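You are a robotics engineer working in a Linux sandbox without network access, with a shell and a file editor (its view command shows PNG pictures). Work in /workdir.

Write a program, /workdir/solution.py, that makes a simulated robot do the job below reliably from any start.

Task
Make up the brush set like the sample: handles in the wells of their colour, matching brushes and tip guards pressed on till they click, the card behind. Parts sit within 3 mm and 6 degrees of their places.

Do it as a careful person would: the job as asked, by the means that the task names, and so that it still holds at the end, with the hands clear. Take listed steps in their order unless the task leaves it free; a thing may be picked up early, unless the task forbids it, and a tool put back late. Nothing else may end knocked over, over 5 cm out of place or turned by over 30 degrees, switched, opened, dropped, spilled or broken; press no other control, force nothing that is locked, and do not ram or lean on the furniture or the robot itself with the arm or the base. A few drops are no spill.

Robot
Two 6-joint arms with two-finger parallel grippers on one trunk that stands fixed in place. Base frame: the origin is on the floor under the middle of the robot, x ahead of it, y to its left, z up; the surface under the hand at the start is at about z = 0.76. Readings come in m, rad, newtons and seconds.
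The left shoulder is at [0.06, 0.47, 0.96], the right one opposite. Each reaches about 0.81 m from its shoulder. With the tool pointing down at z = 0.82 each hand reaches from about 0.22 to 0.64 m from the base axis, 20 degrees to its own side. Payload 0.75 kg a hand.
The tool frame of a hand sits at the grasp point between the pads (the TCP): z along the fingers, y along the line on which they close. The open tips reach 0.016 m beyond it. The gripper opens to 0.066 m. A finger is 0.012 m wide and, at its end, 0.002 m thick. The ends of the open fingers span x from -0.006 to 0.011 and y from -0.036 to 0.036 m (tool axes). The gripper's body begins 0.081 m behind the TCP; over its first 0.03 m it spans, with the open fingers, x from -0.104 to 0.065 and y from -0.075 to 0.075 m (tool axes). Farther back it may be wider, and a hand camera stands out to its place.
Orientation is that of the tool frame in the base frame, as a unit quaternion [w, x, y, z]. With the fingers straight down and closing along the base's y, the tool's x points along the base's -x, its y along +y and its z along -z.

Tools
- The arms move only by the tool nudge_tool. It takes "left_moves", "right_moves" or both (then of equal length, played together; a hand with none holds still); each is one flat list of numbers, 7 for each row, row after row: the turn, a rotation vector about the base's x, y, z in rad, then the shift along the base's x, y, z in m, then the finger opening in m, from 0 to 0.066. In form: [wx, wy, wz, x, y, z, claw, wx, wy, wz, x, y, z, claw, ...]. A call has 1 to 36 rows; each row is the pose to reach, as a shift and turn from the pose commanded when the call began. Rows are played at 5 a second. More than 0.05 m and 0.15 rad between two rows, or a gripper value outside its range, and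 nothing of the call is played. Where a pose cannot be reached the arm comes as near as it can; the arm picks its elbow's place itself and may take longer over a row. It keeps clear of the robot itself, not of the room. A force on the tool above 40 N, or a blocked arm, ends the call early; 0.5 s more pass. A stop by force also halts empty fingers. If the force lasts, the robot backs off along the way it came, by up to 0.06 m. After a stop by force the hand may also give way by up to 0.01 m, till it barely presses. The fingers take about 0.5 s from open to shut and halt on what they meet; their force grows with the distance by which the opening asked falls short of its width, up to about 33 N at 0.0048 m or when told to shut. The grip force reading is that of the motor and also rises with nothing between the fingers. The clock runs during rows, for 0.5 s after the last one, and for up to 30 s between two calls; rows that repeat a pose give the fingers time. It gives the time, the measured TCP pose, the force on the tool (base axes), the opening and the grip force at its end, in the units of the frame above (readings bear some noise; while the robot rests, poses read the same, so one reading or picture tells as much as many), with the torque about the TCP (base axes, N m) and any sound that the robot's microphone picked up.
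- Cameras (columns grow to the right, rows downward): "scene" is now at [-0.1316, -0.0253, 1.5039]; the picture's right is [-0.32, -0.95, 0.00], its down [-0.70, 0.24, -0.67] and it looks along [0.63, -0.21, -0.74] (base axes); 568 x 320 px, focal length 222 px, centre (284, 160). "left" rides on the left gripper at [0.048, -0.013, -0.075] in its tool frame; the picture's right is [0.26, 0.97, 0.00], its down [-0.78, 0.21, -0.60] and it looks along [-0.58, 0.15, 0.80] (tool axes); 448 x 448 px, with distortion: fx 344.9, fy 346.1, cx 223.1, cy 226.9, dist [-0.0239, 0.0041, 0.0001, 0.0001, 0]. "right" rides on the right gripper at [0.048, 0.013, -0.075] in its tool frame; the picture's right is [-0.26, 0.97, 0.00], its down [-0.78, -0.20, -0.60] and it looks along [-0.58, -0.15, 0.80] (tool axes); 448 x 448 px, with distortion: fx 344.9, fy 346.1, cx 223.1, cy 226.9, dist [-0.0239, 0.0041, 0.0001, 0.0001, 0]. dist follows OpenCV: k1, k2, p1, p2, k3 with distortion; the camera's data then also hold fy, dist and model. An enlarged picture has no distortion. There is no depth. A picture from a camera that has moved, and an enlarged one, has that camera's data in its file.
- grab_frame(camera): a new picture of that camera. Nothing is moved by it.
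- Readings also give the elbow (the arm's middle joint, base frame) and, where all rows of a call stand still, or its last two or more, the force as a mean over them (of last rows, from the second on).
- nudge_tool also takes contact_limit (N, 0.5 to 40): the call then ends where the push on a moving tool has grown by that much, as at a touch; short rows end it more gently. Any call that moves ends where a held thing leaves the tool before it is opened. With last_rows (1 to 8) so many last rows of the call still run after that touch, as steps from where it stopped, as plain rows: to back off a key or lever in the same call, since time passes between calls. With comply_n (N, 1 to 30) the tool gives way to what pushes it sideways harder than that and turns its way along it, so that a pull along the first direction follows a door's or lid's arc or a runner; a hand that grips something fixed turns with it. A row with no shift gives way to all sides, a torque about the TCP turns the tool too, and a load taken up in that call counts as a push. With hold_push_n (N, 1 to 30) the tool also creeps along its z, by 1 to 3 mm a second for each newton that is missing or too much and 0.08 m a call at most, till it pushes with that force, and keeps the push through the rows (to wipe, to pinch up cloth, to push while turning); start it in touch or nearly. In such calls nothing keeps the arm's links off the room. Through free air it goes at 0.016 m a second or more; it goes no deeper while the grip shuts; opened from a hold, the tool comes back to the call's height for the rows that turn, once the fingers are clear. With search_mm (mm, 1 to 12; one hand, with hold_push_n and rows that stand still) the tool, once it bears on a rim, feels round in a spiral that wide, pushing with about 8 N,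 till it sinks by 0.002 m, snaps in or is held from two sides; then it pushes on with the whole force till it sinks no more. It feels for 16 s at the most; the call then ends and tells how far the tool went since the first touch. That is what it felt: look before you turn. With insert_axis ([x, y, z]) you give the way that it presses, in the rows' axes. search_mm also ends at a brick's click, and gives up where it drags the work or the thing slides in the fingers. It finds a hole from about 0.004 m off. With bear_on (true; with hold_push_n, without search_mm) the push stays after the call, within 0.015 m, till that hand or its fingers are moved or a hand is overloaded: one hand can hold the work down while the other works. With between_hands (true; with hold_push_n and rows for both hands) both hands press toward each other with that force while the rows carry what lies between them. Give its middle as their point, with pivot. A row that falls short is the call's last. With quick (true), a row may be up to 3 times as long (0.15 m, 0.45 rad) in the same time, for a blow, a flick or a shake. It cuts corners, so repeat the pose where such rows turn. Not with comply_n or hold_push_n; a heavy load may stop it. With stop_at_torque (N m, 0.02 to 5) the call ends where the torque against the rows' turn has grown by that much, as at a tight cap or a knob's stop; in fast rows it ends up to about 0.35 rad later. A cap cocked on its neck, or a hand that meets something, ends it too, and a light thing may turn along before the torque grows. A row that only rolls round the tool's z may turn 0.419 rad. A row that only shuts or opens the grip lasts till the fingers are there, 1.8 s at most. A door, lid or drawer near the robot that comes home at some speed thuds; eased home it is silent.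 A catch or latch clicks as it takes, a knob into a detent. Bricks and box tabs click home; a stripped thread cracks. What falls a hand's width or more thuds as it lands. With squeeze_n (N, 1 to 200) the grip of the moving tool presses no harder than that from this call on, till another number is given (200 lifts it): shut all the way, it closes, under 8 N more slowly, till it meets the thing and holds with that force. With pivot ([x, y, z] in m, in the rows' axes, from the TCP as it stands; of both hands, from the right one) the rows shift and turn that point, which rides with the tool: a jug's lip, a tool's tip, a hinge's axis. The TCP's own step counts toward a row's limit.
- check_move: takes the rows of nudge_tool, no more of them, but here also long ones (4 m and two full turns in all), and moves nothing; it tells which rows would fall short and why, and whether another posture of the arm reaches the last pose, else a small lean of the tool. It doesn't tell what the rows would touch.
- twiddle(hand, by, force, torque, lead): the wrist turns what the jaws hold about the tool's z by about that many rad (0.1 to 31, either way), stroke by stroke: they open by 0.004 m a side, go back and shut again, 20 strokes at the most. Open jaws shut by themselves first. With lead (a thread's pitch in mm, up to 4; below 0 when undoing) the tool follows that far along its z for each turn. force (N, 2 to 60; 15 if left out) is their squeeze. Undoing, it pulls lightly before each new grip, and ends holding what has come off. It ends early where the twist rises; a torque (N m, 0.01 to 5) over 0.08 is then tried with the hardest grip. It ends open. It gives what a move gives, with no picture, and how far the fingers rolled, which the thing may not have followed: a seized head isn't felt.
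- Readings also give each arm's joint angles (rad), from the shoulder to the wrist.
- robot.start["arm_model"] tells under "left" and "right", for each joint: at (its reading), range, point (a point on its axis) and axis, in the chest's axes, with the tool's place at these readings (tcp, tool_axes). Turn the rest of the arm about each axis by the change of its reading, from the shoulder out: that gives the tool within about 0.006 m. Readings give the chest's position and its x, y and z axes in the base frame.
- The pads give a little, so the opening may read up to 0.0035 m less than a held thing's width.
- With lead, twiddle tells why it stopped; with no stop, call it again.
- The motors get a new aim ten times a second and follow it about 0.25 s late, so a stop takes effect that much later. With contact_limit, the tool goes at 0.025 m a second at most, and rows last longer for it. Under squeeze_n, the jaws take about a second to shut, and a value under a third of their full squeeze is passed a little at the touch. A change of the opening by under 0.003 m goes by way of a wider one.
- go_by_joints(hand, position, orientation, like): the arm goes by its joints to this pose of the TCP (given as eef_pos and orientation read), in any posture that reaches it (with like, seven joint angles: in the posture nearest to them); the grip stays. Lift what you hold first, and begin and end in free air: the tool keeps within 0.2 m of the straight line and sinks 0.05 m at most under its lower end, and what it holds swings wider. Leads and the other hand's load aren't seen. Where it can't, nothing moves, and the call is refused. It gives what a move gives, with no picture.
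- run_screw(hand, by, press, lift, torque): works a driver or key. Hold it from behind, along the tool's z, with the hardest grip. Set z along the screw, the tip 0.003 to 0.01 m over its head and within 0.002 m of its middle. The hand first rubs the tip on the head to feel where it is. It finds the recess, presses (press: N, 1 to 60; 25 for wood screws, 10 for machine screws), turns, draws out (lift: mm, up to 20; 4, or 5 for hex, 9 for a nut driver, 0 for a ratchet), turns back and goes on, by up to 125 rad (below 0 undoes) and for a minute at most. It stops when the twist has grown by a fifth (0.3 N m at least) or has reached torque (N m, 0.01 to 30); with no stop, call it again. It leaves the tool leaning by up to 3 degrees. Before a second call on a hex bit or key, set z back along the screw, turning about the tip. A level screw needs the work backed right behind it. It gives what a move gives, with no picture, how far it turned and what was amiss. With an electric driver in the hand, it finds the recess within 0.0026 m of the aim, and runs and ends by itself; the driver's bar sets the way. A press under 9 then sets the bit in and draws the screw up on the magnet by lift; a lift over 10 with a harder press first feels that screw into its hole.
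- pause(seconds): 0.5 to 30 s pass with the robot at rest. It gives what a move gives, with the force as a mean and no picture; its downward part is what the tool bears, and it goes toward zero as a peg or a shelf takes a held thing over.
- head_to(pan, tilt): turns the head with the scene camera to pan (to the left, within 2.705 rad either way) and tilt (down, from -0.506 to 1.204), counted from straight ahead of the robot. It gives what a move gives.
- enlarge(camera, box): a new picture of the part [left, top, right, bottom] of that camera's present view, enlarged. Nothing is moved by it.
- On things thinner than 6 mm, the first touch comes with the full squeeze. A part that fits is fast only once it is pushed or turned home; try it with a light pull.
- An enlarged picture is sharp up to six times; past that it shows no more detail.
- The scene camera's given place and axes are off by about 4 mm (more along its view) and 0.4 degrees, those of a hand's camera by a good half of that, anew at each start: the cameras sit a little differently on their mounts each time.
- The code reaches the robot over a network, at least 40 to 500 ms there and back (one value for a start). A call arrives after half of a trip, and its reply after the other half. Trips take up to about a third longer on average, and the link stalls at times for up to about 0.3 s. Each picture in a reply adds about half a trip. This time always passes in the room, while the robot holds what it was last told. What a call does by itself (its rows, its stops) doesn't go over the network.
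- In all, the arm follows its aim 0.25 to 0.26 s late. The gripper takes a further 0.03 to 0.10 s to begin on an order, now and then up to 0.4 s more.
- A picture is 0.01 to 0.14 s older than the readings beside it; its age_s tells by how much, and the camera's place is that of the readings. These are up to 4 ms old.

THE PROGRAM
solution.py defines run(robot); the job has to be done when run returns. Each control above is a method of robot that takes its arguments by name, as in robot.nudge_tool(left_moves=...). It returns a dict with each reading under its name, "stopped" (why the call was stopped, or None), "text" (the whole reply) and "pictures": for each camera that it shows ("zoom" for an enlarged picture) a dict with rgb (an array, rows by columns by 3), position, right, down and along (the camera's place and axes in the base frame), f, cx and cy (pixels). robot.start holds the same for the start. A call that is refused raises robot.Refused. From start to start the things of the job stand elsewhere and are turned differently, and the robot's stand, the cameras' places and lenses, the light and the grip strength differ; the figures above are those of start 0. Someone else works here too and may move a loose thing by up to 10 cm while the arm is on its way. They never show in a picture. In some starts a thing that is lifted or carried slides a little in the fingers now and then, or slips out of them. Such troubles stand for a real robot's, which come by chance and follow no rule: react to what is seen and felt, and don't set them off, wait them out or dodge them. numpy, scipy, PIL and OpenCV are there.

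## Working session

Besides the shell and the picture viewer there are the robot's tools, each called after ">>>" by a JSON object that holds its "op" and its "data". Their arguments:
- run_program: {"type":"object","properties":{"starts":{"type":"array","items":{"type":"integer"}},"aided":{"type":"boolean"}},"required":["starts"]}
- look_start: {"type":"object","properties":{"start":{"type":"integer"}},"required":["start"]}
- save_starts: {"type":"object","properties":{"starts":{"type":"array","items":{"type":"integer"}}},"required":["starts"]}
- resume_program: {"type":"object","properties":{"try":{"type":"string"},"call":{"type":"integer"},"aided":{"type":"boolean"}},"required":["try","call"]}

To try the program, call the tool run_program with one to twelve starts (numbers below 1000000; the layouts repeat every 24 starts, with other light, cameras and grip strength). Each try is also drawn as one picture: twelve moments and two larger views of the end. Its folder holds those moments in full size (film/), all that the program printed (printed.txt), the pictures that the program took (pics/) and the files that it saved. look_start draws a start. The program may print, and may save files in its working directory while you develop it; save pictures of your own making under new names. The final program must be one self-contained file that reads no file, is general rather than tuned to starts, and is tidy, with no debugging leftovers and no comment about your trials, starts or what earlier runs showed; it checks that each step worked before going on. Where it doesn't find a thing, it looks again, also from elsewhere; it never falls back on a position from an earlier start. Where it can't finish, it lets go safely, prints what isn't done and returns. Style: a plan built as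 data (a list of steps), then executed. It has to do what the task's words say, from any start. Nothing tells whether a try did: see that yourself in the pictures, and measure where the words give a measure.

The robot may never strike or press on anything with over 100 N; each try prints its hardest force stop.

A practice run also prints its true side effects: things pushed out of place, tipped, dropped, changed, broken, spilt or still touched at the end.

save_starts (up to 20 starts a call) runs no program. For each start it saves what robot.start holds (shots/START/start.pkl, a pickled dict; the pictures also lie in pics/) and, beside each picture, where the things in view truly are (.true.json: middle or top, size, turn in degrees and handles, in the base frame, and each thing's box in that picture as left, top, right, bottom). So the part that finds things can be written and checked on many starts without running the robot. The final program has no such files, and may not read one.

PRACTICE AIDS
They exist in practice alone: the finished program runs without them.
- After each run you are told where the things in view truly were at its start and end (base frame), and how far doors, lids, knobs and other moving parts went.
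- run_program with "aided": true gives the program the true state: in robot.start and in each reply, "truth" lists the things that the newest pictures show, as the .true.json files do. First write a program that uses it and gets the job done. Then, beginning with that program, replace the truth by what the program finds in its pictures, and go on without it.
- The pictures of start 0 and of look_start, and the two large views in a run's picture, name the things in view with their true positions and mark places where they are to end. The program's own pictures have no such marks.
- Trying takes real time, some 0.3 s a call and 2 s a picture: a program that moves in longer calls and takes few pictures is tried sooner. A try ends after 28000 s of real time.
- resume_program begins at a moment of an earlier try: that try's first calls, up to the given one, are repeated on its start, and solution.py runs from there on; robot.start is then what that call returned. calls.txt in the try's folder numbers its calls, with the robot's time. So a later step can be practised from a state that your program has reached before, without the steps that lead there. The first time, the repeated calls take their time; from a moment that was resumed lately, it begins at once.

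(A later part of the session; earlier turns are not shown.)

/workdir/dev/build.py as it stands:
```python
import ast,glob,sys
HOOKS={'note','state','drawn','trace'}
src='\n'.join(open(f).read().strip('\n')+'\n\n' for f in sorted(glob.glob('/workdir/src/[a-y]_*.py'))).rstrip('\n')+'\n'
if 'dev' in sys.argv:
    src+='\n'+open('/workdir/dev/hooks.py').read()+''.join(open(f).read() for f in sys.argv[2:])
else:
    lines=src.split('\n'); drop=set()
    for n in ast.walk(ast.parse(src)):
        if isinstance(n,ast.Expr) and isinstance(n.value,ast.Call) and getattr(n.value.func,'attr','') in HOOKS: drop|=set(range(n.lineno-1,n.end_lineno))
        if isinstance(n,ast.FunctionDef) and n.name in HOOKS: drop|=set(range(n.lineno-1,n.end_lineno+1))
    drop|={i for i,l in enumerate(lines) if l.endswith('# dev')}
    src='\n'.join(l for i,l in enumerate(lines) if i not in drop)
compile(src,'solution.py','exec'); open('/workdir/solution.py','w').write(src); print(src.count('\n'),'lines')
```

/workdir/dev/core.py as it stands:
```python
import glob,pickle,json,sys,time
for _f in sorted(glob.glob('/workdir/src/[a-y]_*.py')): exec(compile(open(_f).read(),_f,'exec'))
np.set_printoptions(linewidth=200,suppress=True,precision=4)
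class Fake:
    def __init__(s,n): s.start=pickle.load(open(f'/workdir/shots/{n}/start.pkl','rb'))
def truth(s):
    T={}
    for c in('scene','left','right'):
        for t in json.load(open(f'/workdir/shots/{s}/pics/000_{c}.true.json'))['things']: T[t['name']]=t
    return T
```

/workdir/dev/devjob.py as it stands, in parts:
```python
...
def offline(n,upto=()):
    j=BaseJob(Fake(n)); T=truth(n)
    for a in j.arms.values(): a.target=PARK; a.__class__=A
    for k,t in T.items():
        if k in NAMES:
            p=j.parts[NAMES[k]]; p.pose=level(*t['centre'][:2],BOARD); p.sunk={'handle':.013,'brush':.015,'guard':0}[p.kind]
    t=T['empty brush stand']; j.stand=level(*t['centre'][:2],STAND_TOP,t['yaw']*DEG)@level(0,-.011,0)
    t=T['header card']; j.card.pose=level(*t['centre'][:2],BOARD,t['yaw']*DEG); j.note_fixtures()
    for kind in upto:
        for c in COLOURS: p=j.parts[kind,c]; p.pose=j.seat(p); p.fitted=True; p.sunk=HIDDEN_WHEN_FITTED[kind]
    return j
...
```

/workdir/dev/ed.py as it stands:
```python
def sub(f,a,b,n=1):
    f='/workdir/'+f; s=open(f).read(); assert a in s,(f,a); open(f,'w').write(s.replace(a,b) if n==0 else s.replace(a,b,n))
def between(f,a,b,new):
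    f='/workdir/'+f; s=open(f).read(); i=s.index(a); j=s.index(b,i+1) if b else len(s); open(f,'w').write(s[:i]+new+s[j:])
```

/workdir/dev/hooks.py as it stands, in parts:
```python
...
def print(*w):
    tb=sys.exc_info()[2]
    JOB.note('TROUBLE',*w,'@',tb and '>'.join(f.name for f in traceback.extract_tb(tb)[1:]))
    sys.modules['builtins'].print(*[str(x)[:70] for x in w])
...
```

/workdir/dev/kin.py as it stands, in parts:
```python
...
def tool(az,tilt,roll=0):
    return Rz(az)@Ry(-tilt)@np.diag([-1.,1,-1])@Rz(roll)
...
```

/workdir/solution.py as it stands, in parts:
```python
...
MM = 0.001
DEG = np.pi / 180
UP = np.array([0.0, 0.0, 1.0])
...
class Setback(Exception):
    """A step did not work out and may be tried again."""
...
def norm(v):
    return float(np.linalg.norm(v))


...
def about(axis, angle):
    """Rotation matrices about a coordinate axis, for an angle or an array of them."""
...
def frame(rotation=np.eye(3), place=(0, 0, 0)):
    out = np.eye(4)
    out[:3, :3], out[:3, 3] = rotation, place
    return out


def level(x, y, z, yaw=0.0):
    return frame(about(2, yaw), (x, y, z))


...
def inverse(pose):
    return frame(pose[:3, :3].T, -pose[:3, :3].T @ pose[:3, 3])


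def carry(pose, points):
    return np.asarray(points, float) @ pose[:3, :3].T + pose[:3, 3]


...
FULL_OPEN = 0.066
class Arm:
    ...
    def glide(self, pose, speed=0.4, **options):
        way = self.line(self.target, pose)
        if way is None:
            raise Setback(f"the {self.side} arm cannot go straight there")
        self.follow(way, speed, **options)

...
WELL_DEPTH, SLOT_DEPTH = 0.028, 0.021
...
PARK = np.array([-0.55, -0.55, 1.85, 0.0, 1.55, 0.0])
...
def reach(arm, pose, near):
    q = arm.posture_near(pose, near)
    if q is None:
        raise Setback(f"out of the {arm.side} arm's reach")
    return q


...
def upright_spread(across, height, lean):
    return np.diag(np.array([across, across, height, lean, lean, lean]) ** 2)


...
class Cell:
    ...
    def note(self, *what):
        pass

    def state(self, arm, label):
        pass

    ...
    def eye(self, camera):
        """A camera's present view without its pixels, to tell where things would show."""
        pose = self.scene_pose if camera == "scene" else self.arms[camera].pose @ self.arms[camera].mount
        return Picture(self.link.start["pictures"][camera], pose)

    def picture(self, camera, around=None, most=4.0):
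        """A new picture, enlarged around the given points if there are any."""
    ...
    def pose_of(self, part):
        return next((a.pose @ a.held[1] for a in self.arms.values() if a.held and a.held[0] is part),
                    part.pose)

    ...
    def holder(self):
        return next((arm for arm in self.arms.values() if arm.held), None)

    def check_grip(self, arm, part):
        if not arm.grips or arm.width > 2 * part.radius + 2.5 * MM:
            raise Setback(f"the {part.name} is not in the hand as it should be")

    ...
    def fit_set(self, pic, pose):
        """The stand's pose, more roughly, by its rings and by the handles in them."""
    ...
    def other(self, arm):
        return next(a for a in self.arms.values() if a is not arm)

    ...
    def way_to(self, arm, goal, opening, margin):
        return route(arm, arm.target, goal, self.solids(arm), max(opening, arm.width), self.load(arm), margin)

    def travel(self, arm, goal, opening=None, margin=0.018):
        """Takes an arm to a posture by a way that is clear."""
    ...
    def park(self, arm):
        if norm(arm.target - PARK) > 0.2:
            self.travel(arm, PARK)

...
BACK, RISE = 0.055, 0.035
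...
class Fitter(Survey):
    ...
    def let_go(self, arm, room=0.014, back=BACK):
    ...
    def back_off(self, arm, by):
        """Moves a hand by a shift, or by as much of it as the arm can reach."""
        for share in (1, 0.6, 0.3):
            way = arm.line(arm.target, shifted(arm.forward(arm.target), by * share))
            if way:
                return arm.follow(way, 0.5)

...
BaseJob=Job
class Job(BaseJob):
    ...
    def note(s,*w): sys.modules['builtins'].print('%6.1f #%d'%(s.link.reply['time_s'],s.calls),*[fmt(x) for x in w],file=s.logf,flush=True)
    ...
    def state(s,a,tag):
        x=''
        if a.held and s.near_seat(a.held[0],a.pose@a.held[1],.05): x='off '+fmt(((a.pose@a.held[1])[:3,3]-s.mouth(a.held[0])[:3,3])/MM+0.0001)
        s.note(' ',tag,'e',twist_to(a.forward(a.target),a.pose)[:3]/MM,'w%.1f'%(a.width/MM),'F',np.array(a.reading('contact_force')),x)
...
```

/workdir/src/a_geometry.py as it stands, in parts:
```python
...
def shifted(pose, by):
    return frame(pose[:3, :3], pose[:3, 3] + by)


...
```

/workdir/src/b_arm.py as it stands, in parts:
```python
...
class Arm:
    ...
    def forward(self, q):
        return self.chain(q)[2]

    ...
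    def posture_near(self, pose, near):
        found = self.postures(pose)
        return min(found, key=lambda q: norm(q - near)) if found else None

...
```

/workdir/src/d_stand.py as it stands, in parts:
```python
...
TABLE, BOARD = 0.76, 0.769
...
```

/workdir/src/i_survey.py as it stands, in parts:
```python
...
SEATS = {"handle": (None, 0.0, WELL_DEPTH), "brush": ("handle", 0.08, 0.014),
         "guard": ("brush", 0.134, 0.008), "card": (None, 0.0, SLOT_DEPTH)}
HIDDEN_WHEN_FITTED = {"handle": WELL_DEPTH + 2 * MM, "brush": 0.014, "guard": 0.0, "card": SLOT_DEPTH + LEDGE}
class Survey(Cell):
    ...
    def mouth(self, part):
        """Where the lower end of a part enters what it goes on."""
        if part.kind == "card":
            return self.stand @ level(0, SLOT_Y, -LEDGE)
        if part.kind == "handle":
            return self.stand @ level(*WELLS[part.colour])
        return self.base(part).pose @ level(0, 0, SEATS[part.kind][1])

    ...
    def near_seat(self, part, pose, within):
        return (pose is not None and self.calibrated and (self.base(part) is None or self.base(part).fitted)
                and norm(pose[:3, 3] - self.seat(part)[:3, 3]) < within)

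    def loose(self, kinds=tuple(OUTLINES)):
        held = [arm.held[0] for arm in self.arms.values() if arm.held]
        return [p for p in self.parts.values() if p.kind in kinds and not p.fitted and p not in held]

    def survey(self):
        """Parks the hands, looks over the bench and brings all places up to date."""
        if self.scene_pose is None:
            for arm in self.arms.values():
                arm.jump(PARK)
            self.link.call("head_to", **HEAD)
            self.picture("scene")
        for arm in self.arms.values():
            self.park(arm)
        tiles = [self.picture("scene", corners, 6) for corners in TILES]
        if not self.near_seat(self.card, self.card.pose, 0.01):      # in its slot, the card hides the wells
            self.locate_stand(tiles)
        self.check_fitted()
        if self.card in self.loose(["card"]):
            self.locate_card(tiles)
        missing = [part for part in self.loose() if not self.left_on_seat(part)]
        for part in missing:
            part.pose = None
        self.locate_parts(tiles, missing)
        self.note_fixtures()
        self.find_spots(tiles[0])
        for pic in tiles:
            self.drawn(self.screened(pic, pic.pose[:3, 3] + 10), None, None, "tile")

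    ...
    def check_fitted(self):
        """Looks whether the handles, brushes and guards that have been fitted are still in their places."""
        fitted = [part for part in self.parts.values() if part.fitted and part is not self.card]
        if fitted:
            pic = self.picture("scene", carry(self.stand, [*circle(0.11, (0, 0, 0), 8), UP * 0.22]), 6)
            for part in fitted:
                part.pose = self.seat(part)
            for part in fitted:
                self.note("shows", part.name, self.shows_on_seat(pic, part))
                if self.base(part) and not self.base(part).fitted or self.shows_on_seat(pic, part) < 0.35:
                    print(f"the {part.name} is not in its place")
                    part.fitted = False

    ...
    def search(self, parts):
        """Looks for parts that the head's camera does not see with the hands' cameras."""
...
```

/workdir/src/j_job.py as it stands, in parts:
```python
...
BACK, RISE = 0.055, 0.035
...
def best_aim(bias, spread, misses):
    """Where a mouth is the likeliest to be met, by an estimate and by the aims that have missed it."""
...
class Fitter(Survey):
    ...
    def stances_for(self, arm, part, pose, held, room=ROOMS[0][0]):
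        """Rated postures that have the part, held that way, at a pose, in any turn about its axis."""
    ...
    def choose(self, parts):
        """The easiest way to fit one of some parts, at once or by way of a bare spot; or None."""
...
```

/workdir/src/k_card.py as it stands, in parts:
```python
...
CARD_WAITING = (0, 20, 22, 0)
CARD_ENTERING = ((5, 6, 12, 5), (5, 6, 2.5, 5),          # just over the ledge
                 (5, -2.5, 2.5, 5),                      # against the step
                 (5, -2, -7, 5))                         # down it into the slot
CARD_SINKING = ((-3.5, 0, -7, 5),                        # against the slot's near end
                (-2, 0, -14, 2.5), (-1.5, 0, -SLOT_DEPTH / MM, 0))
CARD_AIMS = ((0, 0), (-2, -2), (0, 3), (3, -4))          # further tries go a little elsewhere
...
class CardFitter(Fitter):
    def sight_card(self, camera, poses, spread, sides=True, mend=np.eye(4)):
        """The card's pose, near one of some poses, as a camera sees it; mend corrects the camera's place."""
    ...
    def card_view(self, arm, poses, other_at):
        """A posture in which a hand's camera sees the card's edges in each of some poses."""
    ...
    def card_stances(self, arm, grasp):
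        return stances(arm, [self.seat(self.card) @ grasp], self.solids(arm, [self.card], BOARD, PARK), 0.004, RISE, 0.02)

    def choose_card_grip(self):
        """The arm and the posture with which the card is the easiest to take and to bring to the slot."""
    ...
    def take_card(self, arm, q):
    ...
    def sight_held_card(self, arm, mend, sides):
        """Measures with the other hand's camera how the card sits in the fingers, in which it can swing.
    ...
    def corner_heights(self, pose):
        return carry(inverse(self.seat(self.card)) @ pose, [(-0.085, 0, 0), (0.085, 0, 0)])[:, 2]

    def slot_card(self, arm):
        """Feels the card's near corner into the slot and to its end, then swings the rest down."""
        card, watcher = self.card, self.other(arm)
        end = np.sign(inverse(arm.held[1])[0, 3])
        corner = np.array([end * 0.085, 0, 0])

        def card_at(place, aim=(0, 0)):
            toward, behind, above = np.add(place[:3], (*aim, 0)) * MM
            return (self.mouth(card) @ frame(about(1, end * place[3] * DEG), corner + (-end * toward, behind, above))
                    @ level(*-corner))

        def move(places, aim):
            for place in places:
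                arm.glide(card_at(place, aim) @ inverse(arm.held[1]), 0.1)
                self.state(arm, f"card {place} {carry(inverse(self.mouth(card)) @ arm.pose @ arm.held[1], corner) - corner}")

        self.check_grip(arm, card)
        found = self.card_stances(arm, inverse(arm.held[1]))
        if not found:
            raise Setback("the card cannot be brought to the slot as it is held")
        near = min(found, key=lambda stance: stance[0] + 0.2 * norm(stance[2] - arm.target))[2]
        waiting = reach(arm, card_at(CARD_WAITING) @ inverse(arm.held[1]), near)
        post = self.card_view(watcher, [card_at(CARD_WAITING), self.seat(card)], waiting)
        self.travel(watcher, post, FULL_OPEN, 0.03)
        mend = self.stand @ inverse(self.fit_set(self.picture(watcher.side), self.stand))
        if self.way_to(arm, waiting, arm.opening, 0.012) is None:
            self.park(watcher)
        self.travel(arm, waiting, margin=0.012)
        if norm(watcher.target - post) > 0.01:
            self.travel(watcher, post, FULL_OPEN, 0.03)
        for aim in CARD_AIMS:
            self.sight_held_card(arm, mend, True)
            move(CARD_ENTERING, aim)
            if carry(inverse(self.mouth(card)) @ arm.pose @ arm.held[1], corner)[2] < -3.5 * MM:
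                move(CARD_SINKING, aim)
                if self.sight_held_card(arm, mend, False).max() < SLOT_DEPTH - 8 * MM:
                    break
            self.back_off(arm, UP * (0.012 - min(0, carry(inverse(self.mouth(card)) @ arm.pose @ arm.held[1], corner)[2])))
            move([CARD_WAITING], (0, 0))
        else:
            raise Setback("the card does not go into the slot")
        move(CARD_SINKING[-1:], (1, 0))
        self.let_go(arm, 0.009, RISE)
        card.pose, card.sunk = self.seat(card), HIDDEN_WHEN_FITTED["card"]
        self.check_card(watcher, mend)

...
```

```bash
cd /workdir/dev; python3 - <<'E'
from ed import *
sub('src/i_survey.py','                part.pose = self.seat(part)\n','                part.pose, part.spread = self.seat(part), upright_spread(MM, MM, 0.5 * DEG)\n')
between('src/k_card.py','    def slot_card','',  '''    def slot_card(self, arm):
        """Feels the card's near corner into the slot and to its end, then swings the rest down."""
        card, watcher = self.card, self.other(arm)
        end = np.sign(inverse(arm.held[1])[0, 3])
        corner = np.array([end * 0.085, 0, 0])

        def card_at(place, aim=(0, 0)):
            toward, behind, above = np.add(place[:3], (*aim, 0)) * MM
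            raised = frame(about(1, end * place[3] * DEG), corner + (-end * toward, behind, above))
            return self.mouth(card) @ raised @ level(*-corner)

        def move(places, aim=(0, 0)):
            for place in places:
                arm.glide(card_at(place, aim) @ inverse(arm.held[1]), 0.1)
                self.state(arm, f"card {place} {(carry(inverse(self.mouth(card)) @ arm.pose @ arm.held[1], corner) - corner).round(4) / MM}")

        def corner_depth():
            return -carry(inverse(self.mouth(card)) @ self.pose_of(card), corner)[2]

        self.check_grip(arm, card)
        found = self.card_stances(arm, inverse(arm.held[1]))
        if not found:
            raise Setback("the card cannot be brought to the slot as it is held")
        near = min(found, key=lambda stance: stance[0] + 0.2 * norm(stance[2] - arm.target))[2]
        waiting = reach(arm, card_at(CARD_WAITING) @ inverse(arm.held[1]), near)
        post = self.card_view(watcher, [card_at(CARD_WAITING), self.seat(card)], waiting)
        self.travel(watcher, post, FULL_OPEN, 0.025)
        mend = self.stand @ inverse(self.fit_set(self.picture(watcher.side), self.stand))
        if self.way_to(arm, waiting, arm.opening, 0.012) is None:
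            self.park(watcher)
        self.travel(arm, waiting, margin=0.012)
        if norm(watcher.target - post) > 0.01:
            self.travel(watcher, post, FULL_OPEN, 0.025)
        for aim in CARD_AIMS:
            self.sight_held_card(arm, mend, True)
            move(CARD_ENTERING, aim)
            if corner_depth() > 3.5 * MM:
                move(CARD_SINKING, aim)
                if self.sight_held_card(arm, mend, False).max() < SLOT_DEPTH - 8 * MM:
                    break
            self.back_off(arm, UP * (0.012 + max(0, corner_depth())))
            move([CARD_WAITING])
        else:
            raise Setback("the card does not go into the slot")
        move(CARD_SINKING[-1:], (1, 0))
        self.let_go(arm, 0.009, RISE)
        card.pose, card.sunk = self.seat(card), HIDDEN_WHEN_FITTED["card"]
        self.check_card(watcher, mend)

    def check_card(self, arm, mend):
        """Looks whether the card is down in the slot at both ends."""
        seat = self.seat(self.card)
        poses = [seat @ level(0, 0, abs(lean) * 0.085) @ frame(about(1, lean))
                 for lean in np.array([0, 2, -2, 5, -5]) * DEG]
        seen = self.sight_card(arm.side, poses, upright_spread(MM, 3 * MM, DEG), False, mend)
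        self.note("card corners", self.corner_heights(seen) / MM)
        self.card.fitted = bool(np.abs(self.corner_heights(seen)).max() < 5 * MM)

    def fit_card(self):
        """Does the next thing toward having the card in the slot."""
        card = self.at_work = self.card
        if self.holder():
            return self.slot_card(self.holder())
        if card.pose is None:
            return self.search([card])
        if self.near_seat(card, card.pose, 0.01):
            left = self.arms["left"]
            self.park(self.other(left))
            self.travel(left, self.card_view(left, [card.pose], PARK), FULL_OPEN, 0.025)
            self.check_card(left, np.eye(4))
        if not card.fitted:
            self.take_card(*self.choose_card_grip())
''')
sub('dev/devjob.py',"j=BaseJob(Fake(n)); T=truth(n)","j=BaseJob(Fake(n)); T=truth(n); j.calibrated=True")
E
cd ..; python3 dev/build.py; awk 'length>118 {print FILENAME": "FNR": "length}' solution.py; python3 -m pyflakes solution.py 2>&1 | head; python3 dev/build.py dev; ls dev/t*.py | xargs grep -l "way_to" 
```

```text
solution.py: 315: 130
solution.py: 460: 125
solution.py: 1138: 119
solution.py: 1435: 125
solution.py: 1462: 125
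solution.py: 1644: 120
solution.py: 1755: 121
solution.py: 1771: 129
solution.py: 1936: 124
solution.py: 2126: 122
solution.py: 2151: 122
solution.py: 2199: 125
solution.py: 2222: 123
solution.py: 2234: 125
solution.py: 2344: 156
solution.py: 2347: 165
solution.py: 2363: 157
solution.py: 2364: 158
solution.py: 2367: 139
solution.py: 2371: 135
solution.py: 2374: 155
solution.py: 2377: 154
solution.py: 2381: 142
solution.py: 2382: 135
solution.py: 2404: 151
solution.py: 2406: 145
python3.13: No module named pyflakes
2411 lines
dev/t23.py
dev/t32.pyTraceback (most recent call last):
  File "/workdir/dev/build.py", line 13, in <module>
    compile(src,'solution.py','exec'); open('/workdir/solution.py','w').write(src); print(src.count('\n'),'lines')
    ~~~~~~~^^^^^^^^^^^^^^^^^^^^^^^^^^
  File "solution.py", line 1508
    def survey(self):
IndentationError: expected an indented block after 'for' statement on line 1506
```

```bash
cd /workdir/dev; python3 - <<'E'
from ed import *
sub('src/i_survey.py','        for pic in tiles:\n            self.drawn','        for pic in tiles:  # dev\n            self.drawn')
E
python3 build.py; cat > t35.py <<'E'
from devjob import *
for n in (8,10,14):
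    j=offline(n); j.spots=[np.array([.38,0,BOARD])]
    for kind in ('handle','brush','guard'):
        while j.loose([kind]):
            plan=j.choose(j.loose([kind])); arm,part,q=plan.arm,plan.part,plan.posture; tool=arm.forward(q); j.other(arm).target=PARK
            t=time.time(); goal=arm.posture_near(shifted(tool,-tool[:3,2]*BACK),q); w=j.way_to(arm,goal,.03,.018); t1=time.time()-t
            arm.held=part,inverse(tool)@part.pose; arm.target=arm.posture_near(shifted(tool,UP*RISE),q)
            dest=j.seat(part) if plan.spot is None else level(*plan.spot)
            q2=j.stances_for(arm,part,dest,arm.held[1])[0][2]; hov=arm.posture_near(shifted(arm.forward(q2),UP*(.02+SEATS[part.kind][2])),q2)
            t=time.time(); w2=j.way_to(arm,hov,.013,.018); t2=time.time()-t
            print(n,part.name,arm.side,len(w),'%.1f'%t1,len(w2),'%.1f'%t2,'top %.3f'%arm.forward(np.array(w2))[:,2,3].max())
            arm.held=None; part.pose=dest; part.fitted=plan.spot is None; part.sunk=HIDDEN_WHEN_FITTED[kind]*part.fitted; arm.target=arm.posture_near(shifted(arm.forward(q2),-arm.forward(q2)[:3,2]*BACK),q2)
print(best_aim(np.zeros(2),np.eye(2)*.0005**2,[]))
for sp in (np.diag([.4,.4])**2*1e-6,np.diag([.4,2.5])**2*1e-6):
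    M=[]
    for a in range(8):
        M.append(best_aim(np.zeros(2),sp,M)); sp=sp+np.eye(2)*(.0004*min(a+1,3))**2*(a<1)
    print((np.array(M)/MM).round(1).tolist())
E
python3 t35.py
```

```text
2296 lines
8 blue handle left 2 0.2 4 0.3 top 0.966
8 green handle right 3 0.4 3 0.3 top 0.949
8 red handle right 3 0.3 4 0.4 top 0.932
8 yellow handle left 1 0.3 2 0.3 top 0.919
8 yellow handle right 1 0.3 5 0.7 top 0.988
8 green brush right 5 4.6 2 0.4 top 0.928
8 red brush right 7 2.2 5 1.4 top 0.928
8 blue brush right 2 4.5 4 0.4 top 0.991
8 yellow brush right 4 0.9 6 2.2 top 0.988
8 blue guard left 1 0.3 4 0.3 top 1.036
8 red guard right 4 0.6 4 0.5 top 1.038
8 green guard left 1 0.3 6 0.4 top 1.034
8 yellow guard right 5 0.5 6 0.8 top 1.067
10 green handle right 1 0.2 3 0.3 top 0.942
10 red handle right 2 0.3 4 0.3 top 0.978
10 blue handle left 2 0.3 4 0.4 top 0.937
10 yellow handle left 2 0.3 2 0.3 top 0.907
10 yellow handle right 1 0.2 4 0.2 top 0.949
10 green brush right 3 4.7 3 0.5 top 0.902
10 red brush right 9 0.9 2 0.5 top 0.902
10 yellow brush right 8 1.8 6 0.4 top 1.025
10 blue brush right 7 1.4 6 0.5 top 1.227
10 red guard right 3 1.3 5 0.4 top 1.009
10 blue guard right 5 0.5 2 0.3 top 1.038
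10 yellow guard right 5 0.4 4 0.4 top 1.035
10 green guard left 1 0.4 4 0.4 top 1.034
14 green handle right 1 0.3 2 0.3 top 0.919
14 red handle right 2 0.3 2 0.3 top 0.916
14 blue handle right 2 0.3 2 0.2 top 0.916
14 yellow handle left 2 0.5 3 0.3 top 0.916
14 yellow brush right 3 0.3 8 0.8 top 1.032
14 blue brush right 8 1.3 9 0.8 top 1.084
14 red brush right 8 1.2 7 1.3 top 0.972
14 green brush right 9 1.6 5 0.4 top 1.032
14 blue guard right 6 1.2 5 0.3 top 1.009
14 red guard right 5 0.5 4 0.3 top 1.009
14 yellow guard right 5 0.3 1 0.3 top 1.008
14 green guard left 1 0.4 2 0.4 top 1.034
[0. 0.]
[[0.0, 0.0], [0.0, 0.0], [-1.0, -1.0], [0.5, 1.5], [1.5, -1.0], [-2.0, 1.0], [2.5, 1.0], [0.0, -2.5]]
[[0.0, 0.0], [0.0, -2.5], [0.0, 2.5], [0.0, -4.5], [0.0, 4.5], [0.0, 0.0], [0.0, -7.0], [0.0, 7.0]]
```

```bash
cd /workdir; python3 dev/build.py dev; rm -rf /tmp/src_019; cp -r src /tmp/src_019; df -h /workdir | tail -1
```

```text
2411 lines
/dev/vda        252G  4.3G   77G   6% /
```

>>> {"op": "run_program", "data": {"starts": [32,34,35,36,38,39,40,42]}}

```text
start 32: the program ran to its end; ended at 815 s after 450 calls; force stops 0; side effects: none; picture: runs/019_start32/film.png
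truly, at the start (base frame, m): empty brush stand middle [0.418, -0.121, 0.778], turned 153.0 degrees; red handle middle [0.508, 0.104, 0.809], turned -95.0 degrees; yellow handle middle [0.519, 0.211, 0.809], turned -95.0 degrees; green handle middle [0.503, 0.05, 0.809], turned -95.0 degrees; blue handle middle [0.513, 0.157, 0.809], turned -95.0 degrees; header card middle [0.482, -0.462, 0.826], turned -102.0 degrees; thin nylon brush middle [0.38, -0.413, 0.837], turned -102.0 degrees; red tip guard middle [0.424, 0.057, 0.777], turned -19.0 degrees; slim nylon brush middle [0.358, -0.519, 0.837], turned -102.0 degrees; yellow tip guard middle [0.419, 0.167, 0.777], turned -95.0 degrees; medium nylon brush middle [0.392, -0.36, 0.837], turned -102.0 degrees; green tip guard middle [0.424, 0.22, 0.777], turned -95.0 degrees; thick nylon brush middle [0.369, -0.466, 0.837], turned -102.0 degrees; blue tip guard middle [0.414, 0.113, 0.777], turned -95.0 degrees; brush board middle [0.423, -0.45, 0.772], turned -102.0 degrees; handle board middle [0.466, 0.135, 0.77], turned -95.0 degrees
truly, at the end (base frame, m): empty brush stand middle [0.418, -0.121, 0.778], turned 153.0 degrees; red handle middle [0.488, -0.143, 0.808], turned -50.0 degrees; yellow handle middle [0.444, -0.121, 0.808], turned 148.0 degrees; green handle middle [0.401, -0.1, 0.808], turned -23.0 degrees; blue handle middle [0.359, -0.079, 0.808], turned -93.0 degrees; header card middle [0.408, -0.139, 0.825], turned 153.0 degrees; thin nylon brush middle [0.488, -0.143, 0.901], turned 30.0 degrees; red tip guard middle [0.488, -0.143, 0.968], turned -35.0 degrees; slim nylon brush middle [0.444, -0.121, 0.901], turned 21.0 degrees; yellow tip guard middle [0.444, -0.121, 0.968], turned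 -73.0 degrees; medium nylon brush middle [0.401, -0.1, 0.901], turned -29.0 degrees; green tip guard middle [0.401, -0.1, 0.968], turned 168.0 degrees; thick nylon brush middle [0.359, -0.079, 0.901], turned -78.0 degrees; blue tip guard middle [0.359, -0.079, 0.968], turned -131.0 degrees; brush board middle [0.423, -0.45, 0.772], turned -103.0 degrees
truly, parts that move: bench drawer slides from 0 (shut) to 250 (open) mm: 0 at the start, 0 to 0 on the way, 0 at the end; black feeder lever turns from 0 (shut) to 8 (open) degrees: -0 at the start, -0 to -0 on the way, -0 at the end
the blue guard is not where it was

start 34: the program ran to its end; ended at 794 s after 437 calls; force stops 0; side effects: none; picture: runs/019_start34/film.png
truly, at the start (base frame, m): empty brush stand middle [0.431, -0.152, 0.778], turned 47.0 degrees; red handle middle [0.471, 0.095, 0.809], turned -101.0 degrees; yellow handle middle [0.492, 0.202, 0.809], turned -101.0 degrees; green handle middle [0.461, 0.042, 0.809], turned -101.0 degrees; blue handle middle [0.482, 0.148, 0.809], turned -101.0 degrees; header card middle [0.486, -0.408, 0.826], turned -83.0 degrees; thin nylon brush middle [0.374, -0.394, 0.837], turned -83.0 degrees; red tip guard middle [0.368, 0.06, 0.777], turned -101.0 degrees; slim nylon brush middle [0.386, -0.501, 0.837], turned -83.0 degrees; yellow tip guard middle [0.386, 0.148, 0.777], turned -159.0 degrees; medium nylon brush middle [0.368, -0.34, 0.837], turned -83.0 degrees; green tip guard middle [0.398, 0.219, 0.777], turned -101.0 degrees; thick nylon brush middle [0.38, -0.447, 0.837], turned -83.0 degrees; blue tip guard middle [0.378, 0.113, 0.777], turned -101.0 degrees; handle board middle [0.432, 0.13, 0.77], turned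 -101.0 degrees; brush board middle [0.427, -0.415, 0.772], turned -83.0 degrees
truly, at the end (base frame, m): empty brush stand middle [0.431, -0.152, 0.778], turned 47.0 degrees; red handle middle [0.39, -0.212, 0.808], turned -154.0 degrees; yellow handle middle [0.423, -0.177, 0.808], turned -146.0 degrees; green handle middle [0.455, -0.142, 0.808], turned -134.0 degrees; blue handle middle [0.487, -0.106, 0.808], turned 157.0 degrees; header card middle [0.415, -0.138, 0.825], turned 47.0 degrees; thin nylon brush middle [0.39, -0.212, 0.901], turned -16.0 degrees; red tip guard middle [0.39, -0.212, 0.968], turned -124.0 degrees; slim nylon brush middle [0.423, -0.177, 0.901], turned -66.0 degrees; yellow tip guard middle [0.423, -0.177, 0.968], turned -91.0 degrees; medium nylon brush middle [0.455, -0.142, 0.901], turned -86.0 degrees; green tip guard middle [0.455, -0.142, 0.968], turned -100.0 degrees; thick nylon brush middle [0.487, -0.106, 0.901], turned -97.0 degrees; blue tip guard middle [0.487, -0.106, 0.968], turned -124.0 degrees; brush board middle [0.425, -0.415, 0.772], turned -83.0 degrees
truly, parts that move: bench drawer slides from 0 (shut) to 250 (open) mm: 0 at the start, 0 to 0 on the way, 0 at the end; black feeder lever turns from 0 (shut) to 8 (open) degrees: -0 at the start, -0 to -0 on the way, -0 at the end; blue rod lock knob turns from 0 (shut) to 120 (open) degrees: -0 at the start, -0 to -0 on the way, -0 at the end; picker slide slides from 0 (shut) to 22 (open) mm: -0 at the start, -0 to -0 on the way, -0 at the end; green start button slides from 0 (shut) to 3 (open) mm: -0 at the start, -0 to -0 on the way, -0 at the end; taped feeder weight slides from 50 (shut) to 158 (open) mm: 49.4 at the start, 49.4 to 49.4 on the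 way, 49.4 at the end
the green guard is not where it was

start 35: the program ran to its end; ended at 1059 s after 515 calls; force stops 0; side effects: none; picture: runs/019_start35/film.png
truly, at the start (base frame, m): empty brush stand middle [0.406, -0.126, 0.778], turned 105.0 degrees; red handle middle [0.49, 0.131, 0.809], turned -88.0 degrees; yellow handle middle [0.485, 0.239, 0.809], turned -88.0 degrees; green handle middle [0.492, 0.077, 0.809], turned -88.0 degrees; blue handle middle [0.488, 0.185, 0.809], turned -88.0 degrees; header card middle [0.47, -0.412, 0.826], turned -92.0 degrees; thin nylon brush middle [0.361, -0.381, 0.837], turned -92.0 degrees; red tip guard middle [0.397, 0.073, 0.777], turned -88.0 degrees; slim nylon brush middle [0.357, -0.489, 0.837], turned -92.0 degrees; yellow tip guard middle [0.393, 0.181, 0.777], turned -88.0 degrees; medium nylon brush middle [0.363, -0.327, 0.837], turned -92.0 degrees; green tip guard middle [0.391, 0.235, 0.777], turned -88.0 degrees; thick nylon brush middle [0.359, -0.435, 0.837], turned -92.0 degrees; blue tip guard middle [0.395, 0.127, 0.777], turned -88.0 degrees; brush board middle [0.41, -0.41, 0.772], turned -92.0 degrees; handle board middle [0.444, 0.156, 0.77], turned -88.0 degrees
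truly, at the end (base frame, m): empty brush stand middle [0.406, -0.126, 0.778], turned 105.0 degrees; red handle middle [0.434, -0.193, 0.808], turned -133.0 degrees; yellow handle middle [0.422, -0.146, 0.808], turned -76.0 degrees; green handle middle [0.41, -0.099, 0.808], turned 175.0 degrees; blue handle middle [0.398, -0.053, 0.808], turned -85.0 degrees; header card middle [0.384, -0.132, 0.826], turned 105.0 degrees; thin nylon brush middle [0.434, -0.193, 0.901], turned -58.0 degrees; red tip guard middle [0.434, -0.193, 0.968], turned -93.0 degrees; slim nylon brush middle [0.422, -0.146, 0.901], turned -47.0 degrees; yellow tip guard middle [0.422, -0.146, 0.968], turned -88.0 degrees; medium nylon brush middle [0.41, -0.099, 0.901], turned -118.0 degrees; green tip guard middle [0.41, -0.099, 0.968], turned -94.0 degrees; thick nylon brush middle [0.398, -0.053, 0.901], turned -168.0 degrees; blue tip guard middle [0.398, -0.053, 0.968], turned -49.0 degrees; brush board middle [0.409, -0.409, 0.772], turned -93.0 degrees
truly, parts that move: bench drawer slides from 0 (shut) to 250 (open) mm: 0 at the start, 0 to 0 on the way, 0 at the end; black feeder lever turns from 0 (shut) to 8 (open) degrees: -0 at the start, -0 to -0 on the way, -0 at the end; picker slide slides from 0 (shut) to 22 (open) mm: -0 at the start, -0 to -0 on the way, -0 at the end; taped feeder weight slides from 50 (shut) to 158 (open) mm: 49.4 at the start, 49.4 to 49.4 on the way, 49.4 at the end
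the right arm could not follow

start 36: the program ran to its end; ended at 780 s after 436 calls; force stops 0; side effects: none; picture: runs/019_start36/film.png
truly, at the start (base frame, m): empty brush stand middle [0.362, -0.125, 0.778], turned 102.0 degrees; red handle middle [0.484, 0.131, 0.809], turned -94.0 degrees; yellow handle middle [0.491, 0.239, 0.809], turned -94.0 degrees; green handle middle [0.48, 0.077, 0.809], turned -94.0 degrees; blue handle middle [0.488, 0.185, 0.809], turned -94.0 degrees; header card middle [0.467, -0.404, 0.826], turned -93.0 degrees; thin nylon brush middle [0.359, -0.37, 0.837], turned -93.0 degrees; red tip guard middle [0.397, 0.093, 0.777], turned 52.0 degrees; slim nylon brush middle [0.352, -0.478, 0.837], turned -93.0 degrees; yellow tip guard middle [0.393, 0.191, 0.777], turned -94.0 degrees; medium nylon brush middle [0.362, -0.316, 0.837], turned -93.0 degrees; green tip guard middle [0.413, 0.244, 0.777], turned 50.0 degrees; thick nylon brush middle [0.356, -0.424, 0.837], turned -93.0 degrees; blue tip guard middle [0.389, 0.137, 0.777], turned -94.0 degrees; handle board middle [0.441, 0.161, 0.77], turned -94.0 degrees; bench drawer middle [0.408, -0.07, 0.669], slid to 0.0 (shut 0.0, open 0.25)
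truly, at the end (base frame, m): empty brush stand middle [0.362, -0.125, 0.778], turned 102.0 degrees; red handle middle [0.388, -0.192, 0.808], turned -102.0 degrees; yellow handle middle [0.378, -0.146, 0.808], turned -103.0 degrees; green handle middle [0.368, -0.1, 0.808], turned -72.0 degrees; blue handle middle [0.358, -0.052, 0.808], turned -132.0 degrees; header card middle [0.342, -0.13, 0.825], turned 102.0 degrees; thin nylon brush middle [0.388, -0.192, 0.901], turned -121.0 degrees; red tip guard middle [0.388, -0.192, 0.968], turned 34.0 degrees; slim nylon brush middle [0.378, -0.146, 0.901], turned -142.0 degrees; yellow tip guard middle [0.378, -0.146, 0.968], turned -42.0 degrees; medium nylon brush middle [0.368, -0.1, 0.901], turned -122.0 degrees; green tip guard middle [0.368, -0.1, 0.968], turned 37.0 degrees; thick nylon brush middle [0.358, -0.052, 0.901], turned -161.0 degrees; blue tip guard middle [0.358, -0.052, 0.968], turned -84.0 degrees; brush board middle [0.409, -0.399, 0.772], turned -94.0 degrees
truly, parts that move: bench drawer slides from 0 (shut) to 250 (open) mm: 0 at the start, 0 to 0 on the way, 0 at the end; black feeder lever turns from 0 (shut) to 8 (open) degrees: -0 at the start, -0 to -0 on the way, -0 at the end; white clamp lever turns from 0 (shut) to 60 (open) degrees: 0 at the start, 0 to 0 on the way, 0 at the end; taped feeder weight slides from 50 (shut) to 158 (open) mm: 49.4 at the start, 49.4 to 49.4 on the way, 49.4 at the end; clamp jaw slides from 0 (shut) to 8 (open) mm: 0 at the start, 0 to 0 on the way, 0 at the end
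the blue handle does not look as it should

start 38: the program ran to its end; ended at 722 s after 429 calls; force stops 0; side effects: none; picture: runs/019_start38/film.png
truly, at the start (base frame, m): empty brush stand middle [0.37, -0.114, 0.778], turned 11.0 degrees; red handle middle [0.42, 0.068, 0.809], turned -97.0 degrees; yellow handle middle [0.434, 0.175, 0.809], turned -97.0 degrees; green handle middle [0.413, 0.015, 0.809], turned -97.0 degrees; blue handle middle [0.427, 0.122, 0.809], turned -97.0 degrees; header card middle [0.453, -0.491, 0.826], turned -89.0 degrees; thin nylon brush middle [0.343, -0.467, 0.837], turned -89.0 degrees; red tip guard middle [0.319, 0.027, 0.777], turned -97.0 degrees; slim nylon brush middle [0.345, -0.574, 0.837], turned -89.0 degrees; yellow tip guard middle [0.353, 0.151, 0.777], turned -158.0 degrees; medium nylon brush middle [0.342, -0.413, 0.837], turned -89.0 degrees; green tip guard middle [0.34, 0.188, 0.777], turned -97.0 degrees; thick nylon brush middle [0.344, -0.521, 0.837], turned -89.0 degrees; blue tip guard middle [0.346, 0.09, 0.777], turned 102.0 degrees; handle board middle [0.379, 0.101, 0.77], turned -97.0 degrees; half-bald tube brush middle [0.56, -0.035, 0.768], turned -90.0 degrees
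truly, at the end (base frame, m): empty brush stand middle [0.37, -0.114, 0.778], turned 11.0 degrees; red handle middle [0.301, -0.138, 0.808], turned -59.0 degrees; yellow handle middle [0.348, -0.129, 0.808], turned -176.0 degrees; green handle middle [0.396, -0.12, 0.808], turned -107.0 degrees; blue handle middle [0.443, -0.111, 0.808], turned -147.0 degrees; header card middle [0.365, -0.092, 0.826], turned 11.0 degrees; thin nylon brush middle [0.301, -0.138, 0.901], turned -68.0 degrees; red tip guard middle [0.301, -0.138, 0.968], turned -107.0 degrees; slim nylon brush middle [0.348, -0.129, 0.901], turned -68.0 degrees; yellow tip guard middle [0.348, -0.129, 0.968], turned -149.0 degrees; medium nylon brush middle [0.396, -0.12, 0.901], turned -58.0 degrees; green tip guard middle [0.396, -0.12, 0.968], turned -96.0 degrees; thick nylon brush middle [0.443, -0.111, 0.901], turned -38.0 degrees; blue tip guard middle [0.443, -0.111, 0.968], turned 71.0 degrees; brush board middle [0.393, -0.492, 0.772], turned -89.0 degrees
truly, parts that move: bench drawer slides from 0 (shut) to 250 (open) mm: 0 at the start, 0 to 0 on the way, 0 at the end; black feeder lever turns from 0 (shut) to 8 (open) degrees: -0 at the start, -0 to -0 on the way, -0 at the end
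the left arm could not follow

start 39: the program ran to its end; ended at 822 s after 435 calls; force stops 0; side effects: none; picture: runs/019_start39/film.png
truly, at the start (base frame, m): empty brush stand middle [0.378, -0.151, 0.778], turned 133.0 degrees; red handle middle [0.421, 0.058, 0.809], turned -95.0 degrees; yellow handle middle [0.43, 0.165, 0.809], turned -95.0 degrees; green handle middle [0.416, 0.004, 0.809], turned -95.0 degrees; blue handle middle [0.426, 0.111, 0.809], turned -95.0 degrees; header card middle [0.438, -0.453, 0.826], turned -76.0 degrees; thin nylon brush middle [0.325, -0.454, 0.837], turned -76.0 degrees; red tip guard middle [0.321, 0.012, 0.777], turned -95.0 degrees; slim nylon brush middle [0.351, -0.559, 0.837], turned -76.0 degrees; yellow tip guard middle [0.343, 0.132, 0.777], turned 88.0 degrees; medium nylon brush middle [0.311, -0.402, 0.837], turned -76.0 degrees; green tip guard middle [0.336, 0.174, 0.777], turned -95.0 degrees; thick nylon brush middle [0.338, -0.506, 0.837], turned -76.0 degrees; blue tip guard middle [0.326, 0.066, 0.777], turned -95.0 degrees; brush board middle [0.38, -0.468, 0.772], turned -76.0 degrees; handle board middle [0.378, 0.089, 0.77], turned -95.0 degrees
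truly, at the end (base frame, m): empty brush stand middle [0.378, -0.151, 0.778], turned 133.0 degrees; red handle middle [0.436, -0.196, 0.808], turned -91.0 degrees; yellow handle middle [0.403, -0.162, 0.808], turned -43.0 degrees; green handle middle [0.37, -0.127, 0.808], turned -102.0 degrees; blue handle middle [0.337, -0.091, 0.808], turned -81.0 degrees; header card middle [0.363, -0.166, 0.825], turned 133.0 degrees; thin nylon brush middle [0.436, -0.196, 0.901], turned -42.0 degrees; red tip guard middle [0.436, -0.196, 0.968], turned -133.0 degrees; slim nylon brush middle [0.403, -0.162, 0.901], turned -130.0 degrees; yellow tip guard middle [0.403, -0.162, 0.968], turned 72.0 degrees; medium nylon brush middle [0.37, -0.127, 0.901], turned -80.0 degrees; green tip guard middle [0.37, -0.127, 0.968], turned -25.0 degrees; thick nylon brush middle [0.337, -0.091, 0.901], turned -90.0 degrees; blue tip guard middle [0.337, -0.091, 0.968], turned -111.0 degrees; brush board middle [0.377, -0.468, 0.772], turned -76.0 degrees
truly, parts that move: bench drawer slides from 0 (shut) to 250 (open) mm: 0 at the start, 0 to 0 on the way, 0 at the end; black feeder lever turns from 0 (shut) to 8 (open) degrees: -0 at the start, -0 to -0 on the way, -0 at the end; blue rod lock knob turns from 0 (shut) to 120 (open) degrees: -0 at the start, -0 to -0 on the way, -0 at the end; white clamp lever turns from 0 (shut) to 60 (open) degrees: 0 at the start, 0 to 0 on the way, 0 at the end; taped feeder weight slides from 50 (shut) to 158 (open) mm: 49.4 at the start, 49.4 to 49.4 on the way, 49.4 at the end
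the green guard is not where it was

start 40: the program ran to its end; ended at 1443 s after 636 calls; force stops 0; side effects: none; picture: runs/019_start40/film.png
truly, at the start (base frame, m): empty brush stand middle [0.43, -0.137, 0.778], turned -119.0 degrees; red handle middle [0.472, 0.133, 0.809], turned -86.0 degrees; yellow handle middle [0.465, 0.241, 0.809], turned -86.0 degrees; green handle middle [0.476, 0.079, 0.809], turned -86.0 degrees; blue handle middle [0.469, 0.187, 0.809], turned -86.0 degrees; header card middle [0.476, -0.414, 0.826], turned -95.0 degrees; thin nylon brush middle [0.369, -0.377, 0.837], turned -95.0 degrees; red tip guard middle [0.381, 0.073, 0.777], turned -86.0 degrees; slim nylon brush middle [0.359, -0.485, 0.837], turned -95.0 degrees; yellow tip guard middle [0.374, 0.181, 0.777], turned -86.0 degrees; medium nylon brush middle [0.374, -0.324, 0.837], turned -95.0 degrees; green tip guard middle [0.37, 0.235, 0.777], turned -86.0 degrees; thick nylon brush middle [0.364, -0.431, 0.837], turned -95.0 degrees; blue tip guard middle [0.393, 0.137, 0.777], turned 140.0 degrees; handle board middle [0.425, 0.157, 0.77], turned -86.0 degrees; brush board middle [0.417, -0.409, 0.772], turned -95.0 degrees
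truly, at the end (base frame, m): empty brush stand middle [0.429, -0.136, 0.778], turned -120.0 degrees; red handle middle [0.455, -0.068, 0.808], turned -45.0 degrees; yellow handle middle [0.432, -0.11, 0.808], turned -42.0 degrees; green handle middle [0.407, -0.152, 0.808], turned -135.0 degrees; blue handle middle [0.384, -0.193, 0.808], turned -134.0 degrees; header card middle [0.455, -0.158, 0.818], turned -120.0 degrees; thin nylon brush middle [0.455, -0.068, 0.901], turned -95.0 degrees; red tip guard middle [0.455, -0.068, 0.968], turned -106.0 degrees; slim nylon brush middle [0.432, -0.11, 0.901], turned -84.0 degrees; yellow tip guard middle [0.432, -0.11, 0.968], turned -65.0 degrees; medium nylon brush middle [0.408, -0.152, 0.901], turned -93.0 degrees; green tip guard middle [0.408, -0.152, 0.968], turned -118.0 degrees; thick nylon brush middle [0.384, -0.193, 0.901], turned -5.0 degrees; blue tip guard middle [0.384, -0.193, 0.968], turned 141.0 degrees; brush board middle [0.415, -0.407, 0.772], turned -97.0 degrees
truly, parts that move: bench drawer slides from 0 (shut) to 250 (open) mm: 0 at the start, 0 to 0 on the way, 0 at the end; black feeder lever turns from 0 (shut) to 8 (open) degrees: -0 at the start, -0 to -0 on the way, -0 at the end; blue rod lock knob turns from 0 (shut) to 120 (open) degrees: -0 at the start, -0 to -0 on the way, -0 at the end; picker slide slides from 0 (shut) to 22 (open) mm: -0 at the start, -0 to -0 on the way, -0 at the end; taped feeder weight slides from 50 (shut) to 158 (open) mm: 49.4 at the start, 49.4 to 49.4 on the way, 49.4 at the end
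the card does not go into the slot
the card cannot be brought to the slot as it is held
the card cannot be brought to the slot as it is held
the card is not where it should be
no hand can bring the card to the slot
the card is not where it should be
no hand can bring the card to the slot
no hand can bring the card to the slot
the card is not where it should be
the card is not where it should be
no hand can bring the card to the slot
the card is not where it should be
the card is not where it should be
no hand can bring the card to the slot
the card is not where it should be
the card is not where it should be
not done: stand the card in the slot behind them

start 42: the program ran to its end; ended at 835 s after 466 calls; force stops 0; side effects: none; picture: runs/019_start42/film.png
truly, at the start (base frame, m): empty brush stand middle [0.415, -0.109, 0.778], turned -86.0 degrees; red handle middle [0.42, 0.114, 0.809], turned -86.0 degrees; yellow handle middle [0.412, 0.221, 0.809], turned -86.0 degrees; green handle middle [0.424, 0.06, 0.809], turned -86.0 degrees; blue handle middle [0.416, 0.167, 0.809], turned -86.0 degrees; header card middle [0.445, -0.378, 0.826], turned -89.0 degrees; thin nylon brush middle [0.334, -0.353, 0.837], turned -89.0 degrees; red tip guard middle [0.343, 0.04, 0.777], turned -99.0 degrees; slim nylon brush middle [0.336, -0.461, 0.837], turned -89.0 degrees; yellow tip guard middle [0.338, 0.158, 0.777], turned 90.0 degrees; medium nylon brush middle [0.333, -0.299, 0.837], turned -89.0 degrees; green tip guard middle [0.317, 0.214, 0.777], turned -86.0 degrees; thick nylon brush middle [0.335, -0.407, 0.837], turned -89.0 degrees; blue tip guard middle [0.325, 0.106, 0.777], turned -86.0 degrees; handle board middle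 [0.373, 0.137, 0.77], turned -86.0 degrees; brush board middle [0.385, -0.379, 0.772], turned -89.0 degrees
truly, at the end (base frame, m): empty brush stand middle [0.415, -0.109, 0.778], turned -86.0 degrees; red handle middle [0.42, 0.114, 0.809], turned -86.0 degrees; yellow handle middle [0.412, 0.221, 0.809], turned -86.0 degrees; green handle middle [0.424, 0.06, 0.809], turned -86.0 degrees; blue handle middle [0.416, 0.167, 0.809], turned -86.0 degrees; header card middle [0.445, -0.378, 0.826], turned -89.0 degrees; thin nylon brush middle [0.334, -0.353, 0.837], turned -89.0 degrees; red tip guard middle [0.343, 0.04, 0.777], turned -99.0 degrees; slim nylon brush middle [0.336, -0.461, 0.837], turned -89.0 degrees; yellow tip guard middle [0.338, 0.158, 0.777], turned 90.0 degrees; medium nylon brush middle [0.333, -0.299, 0.837], turned -89.0 degrees; thick nylon brush middle [0.335, -0.407, 0.837], turned -89.0 degrees; blue tip guard middle [0.325, 0.106, 0.777], turned -86.0 degrees
truly, parts that move: bench drawer slides from 0 (shut) to 250 (open) mm: 0 at the start, 0 to 0 on the way, 0 at the end; black feeder lever turns from 0 (shut) to 8 (open) degrees: -0 at the start, -0 to -0 on the way, -0 at the end; blue rod lock knob turns from 0 (shut) to 120 (open) degrees: -0 at the start, -0 to -0 on the way, -0 at the end
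the left hand cannot see the stand
the left hand cannot see the stand
the left hand cannot see the stand
the left hand cannot see the stand
the left hand cannot see the stand
the left hand cannot see the stand
the left hand cannot see the stand
the left hand cannot see the stand
the left hand cannot see the stand
the left hand cannot see the stand
the left hand cannot see the stand
the left hand cannot see the stand
the left hand cannot see the stand
the left hand cannot see the stand
the left hand cannot see the stand
the left hand cannot see the stand
not done: learn where the hands truly are
not done: put the handles into the wells of their colour
not done: press the brushes into the handles
not done: press the tip guards onto the brushes
not done: stand the card in the slot behind them
```

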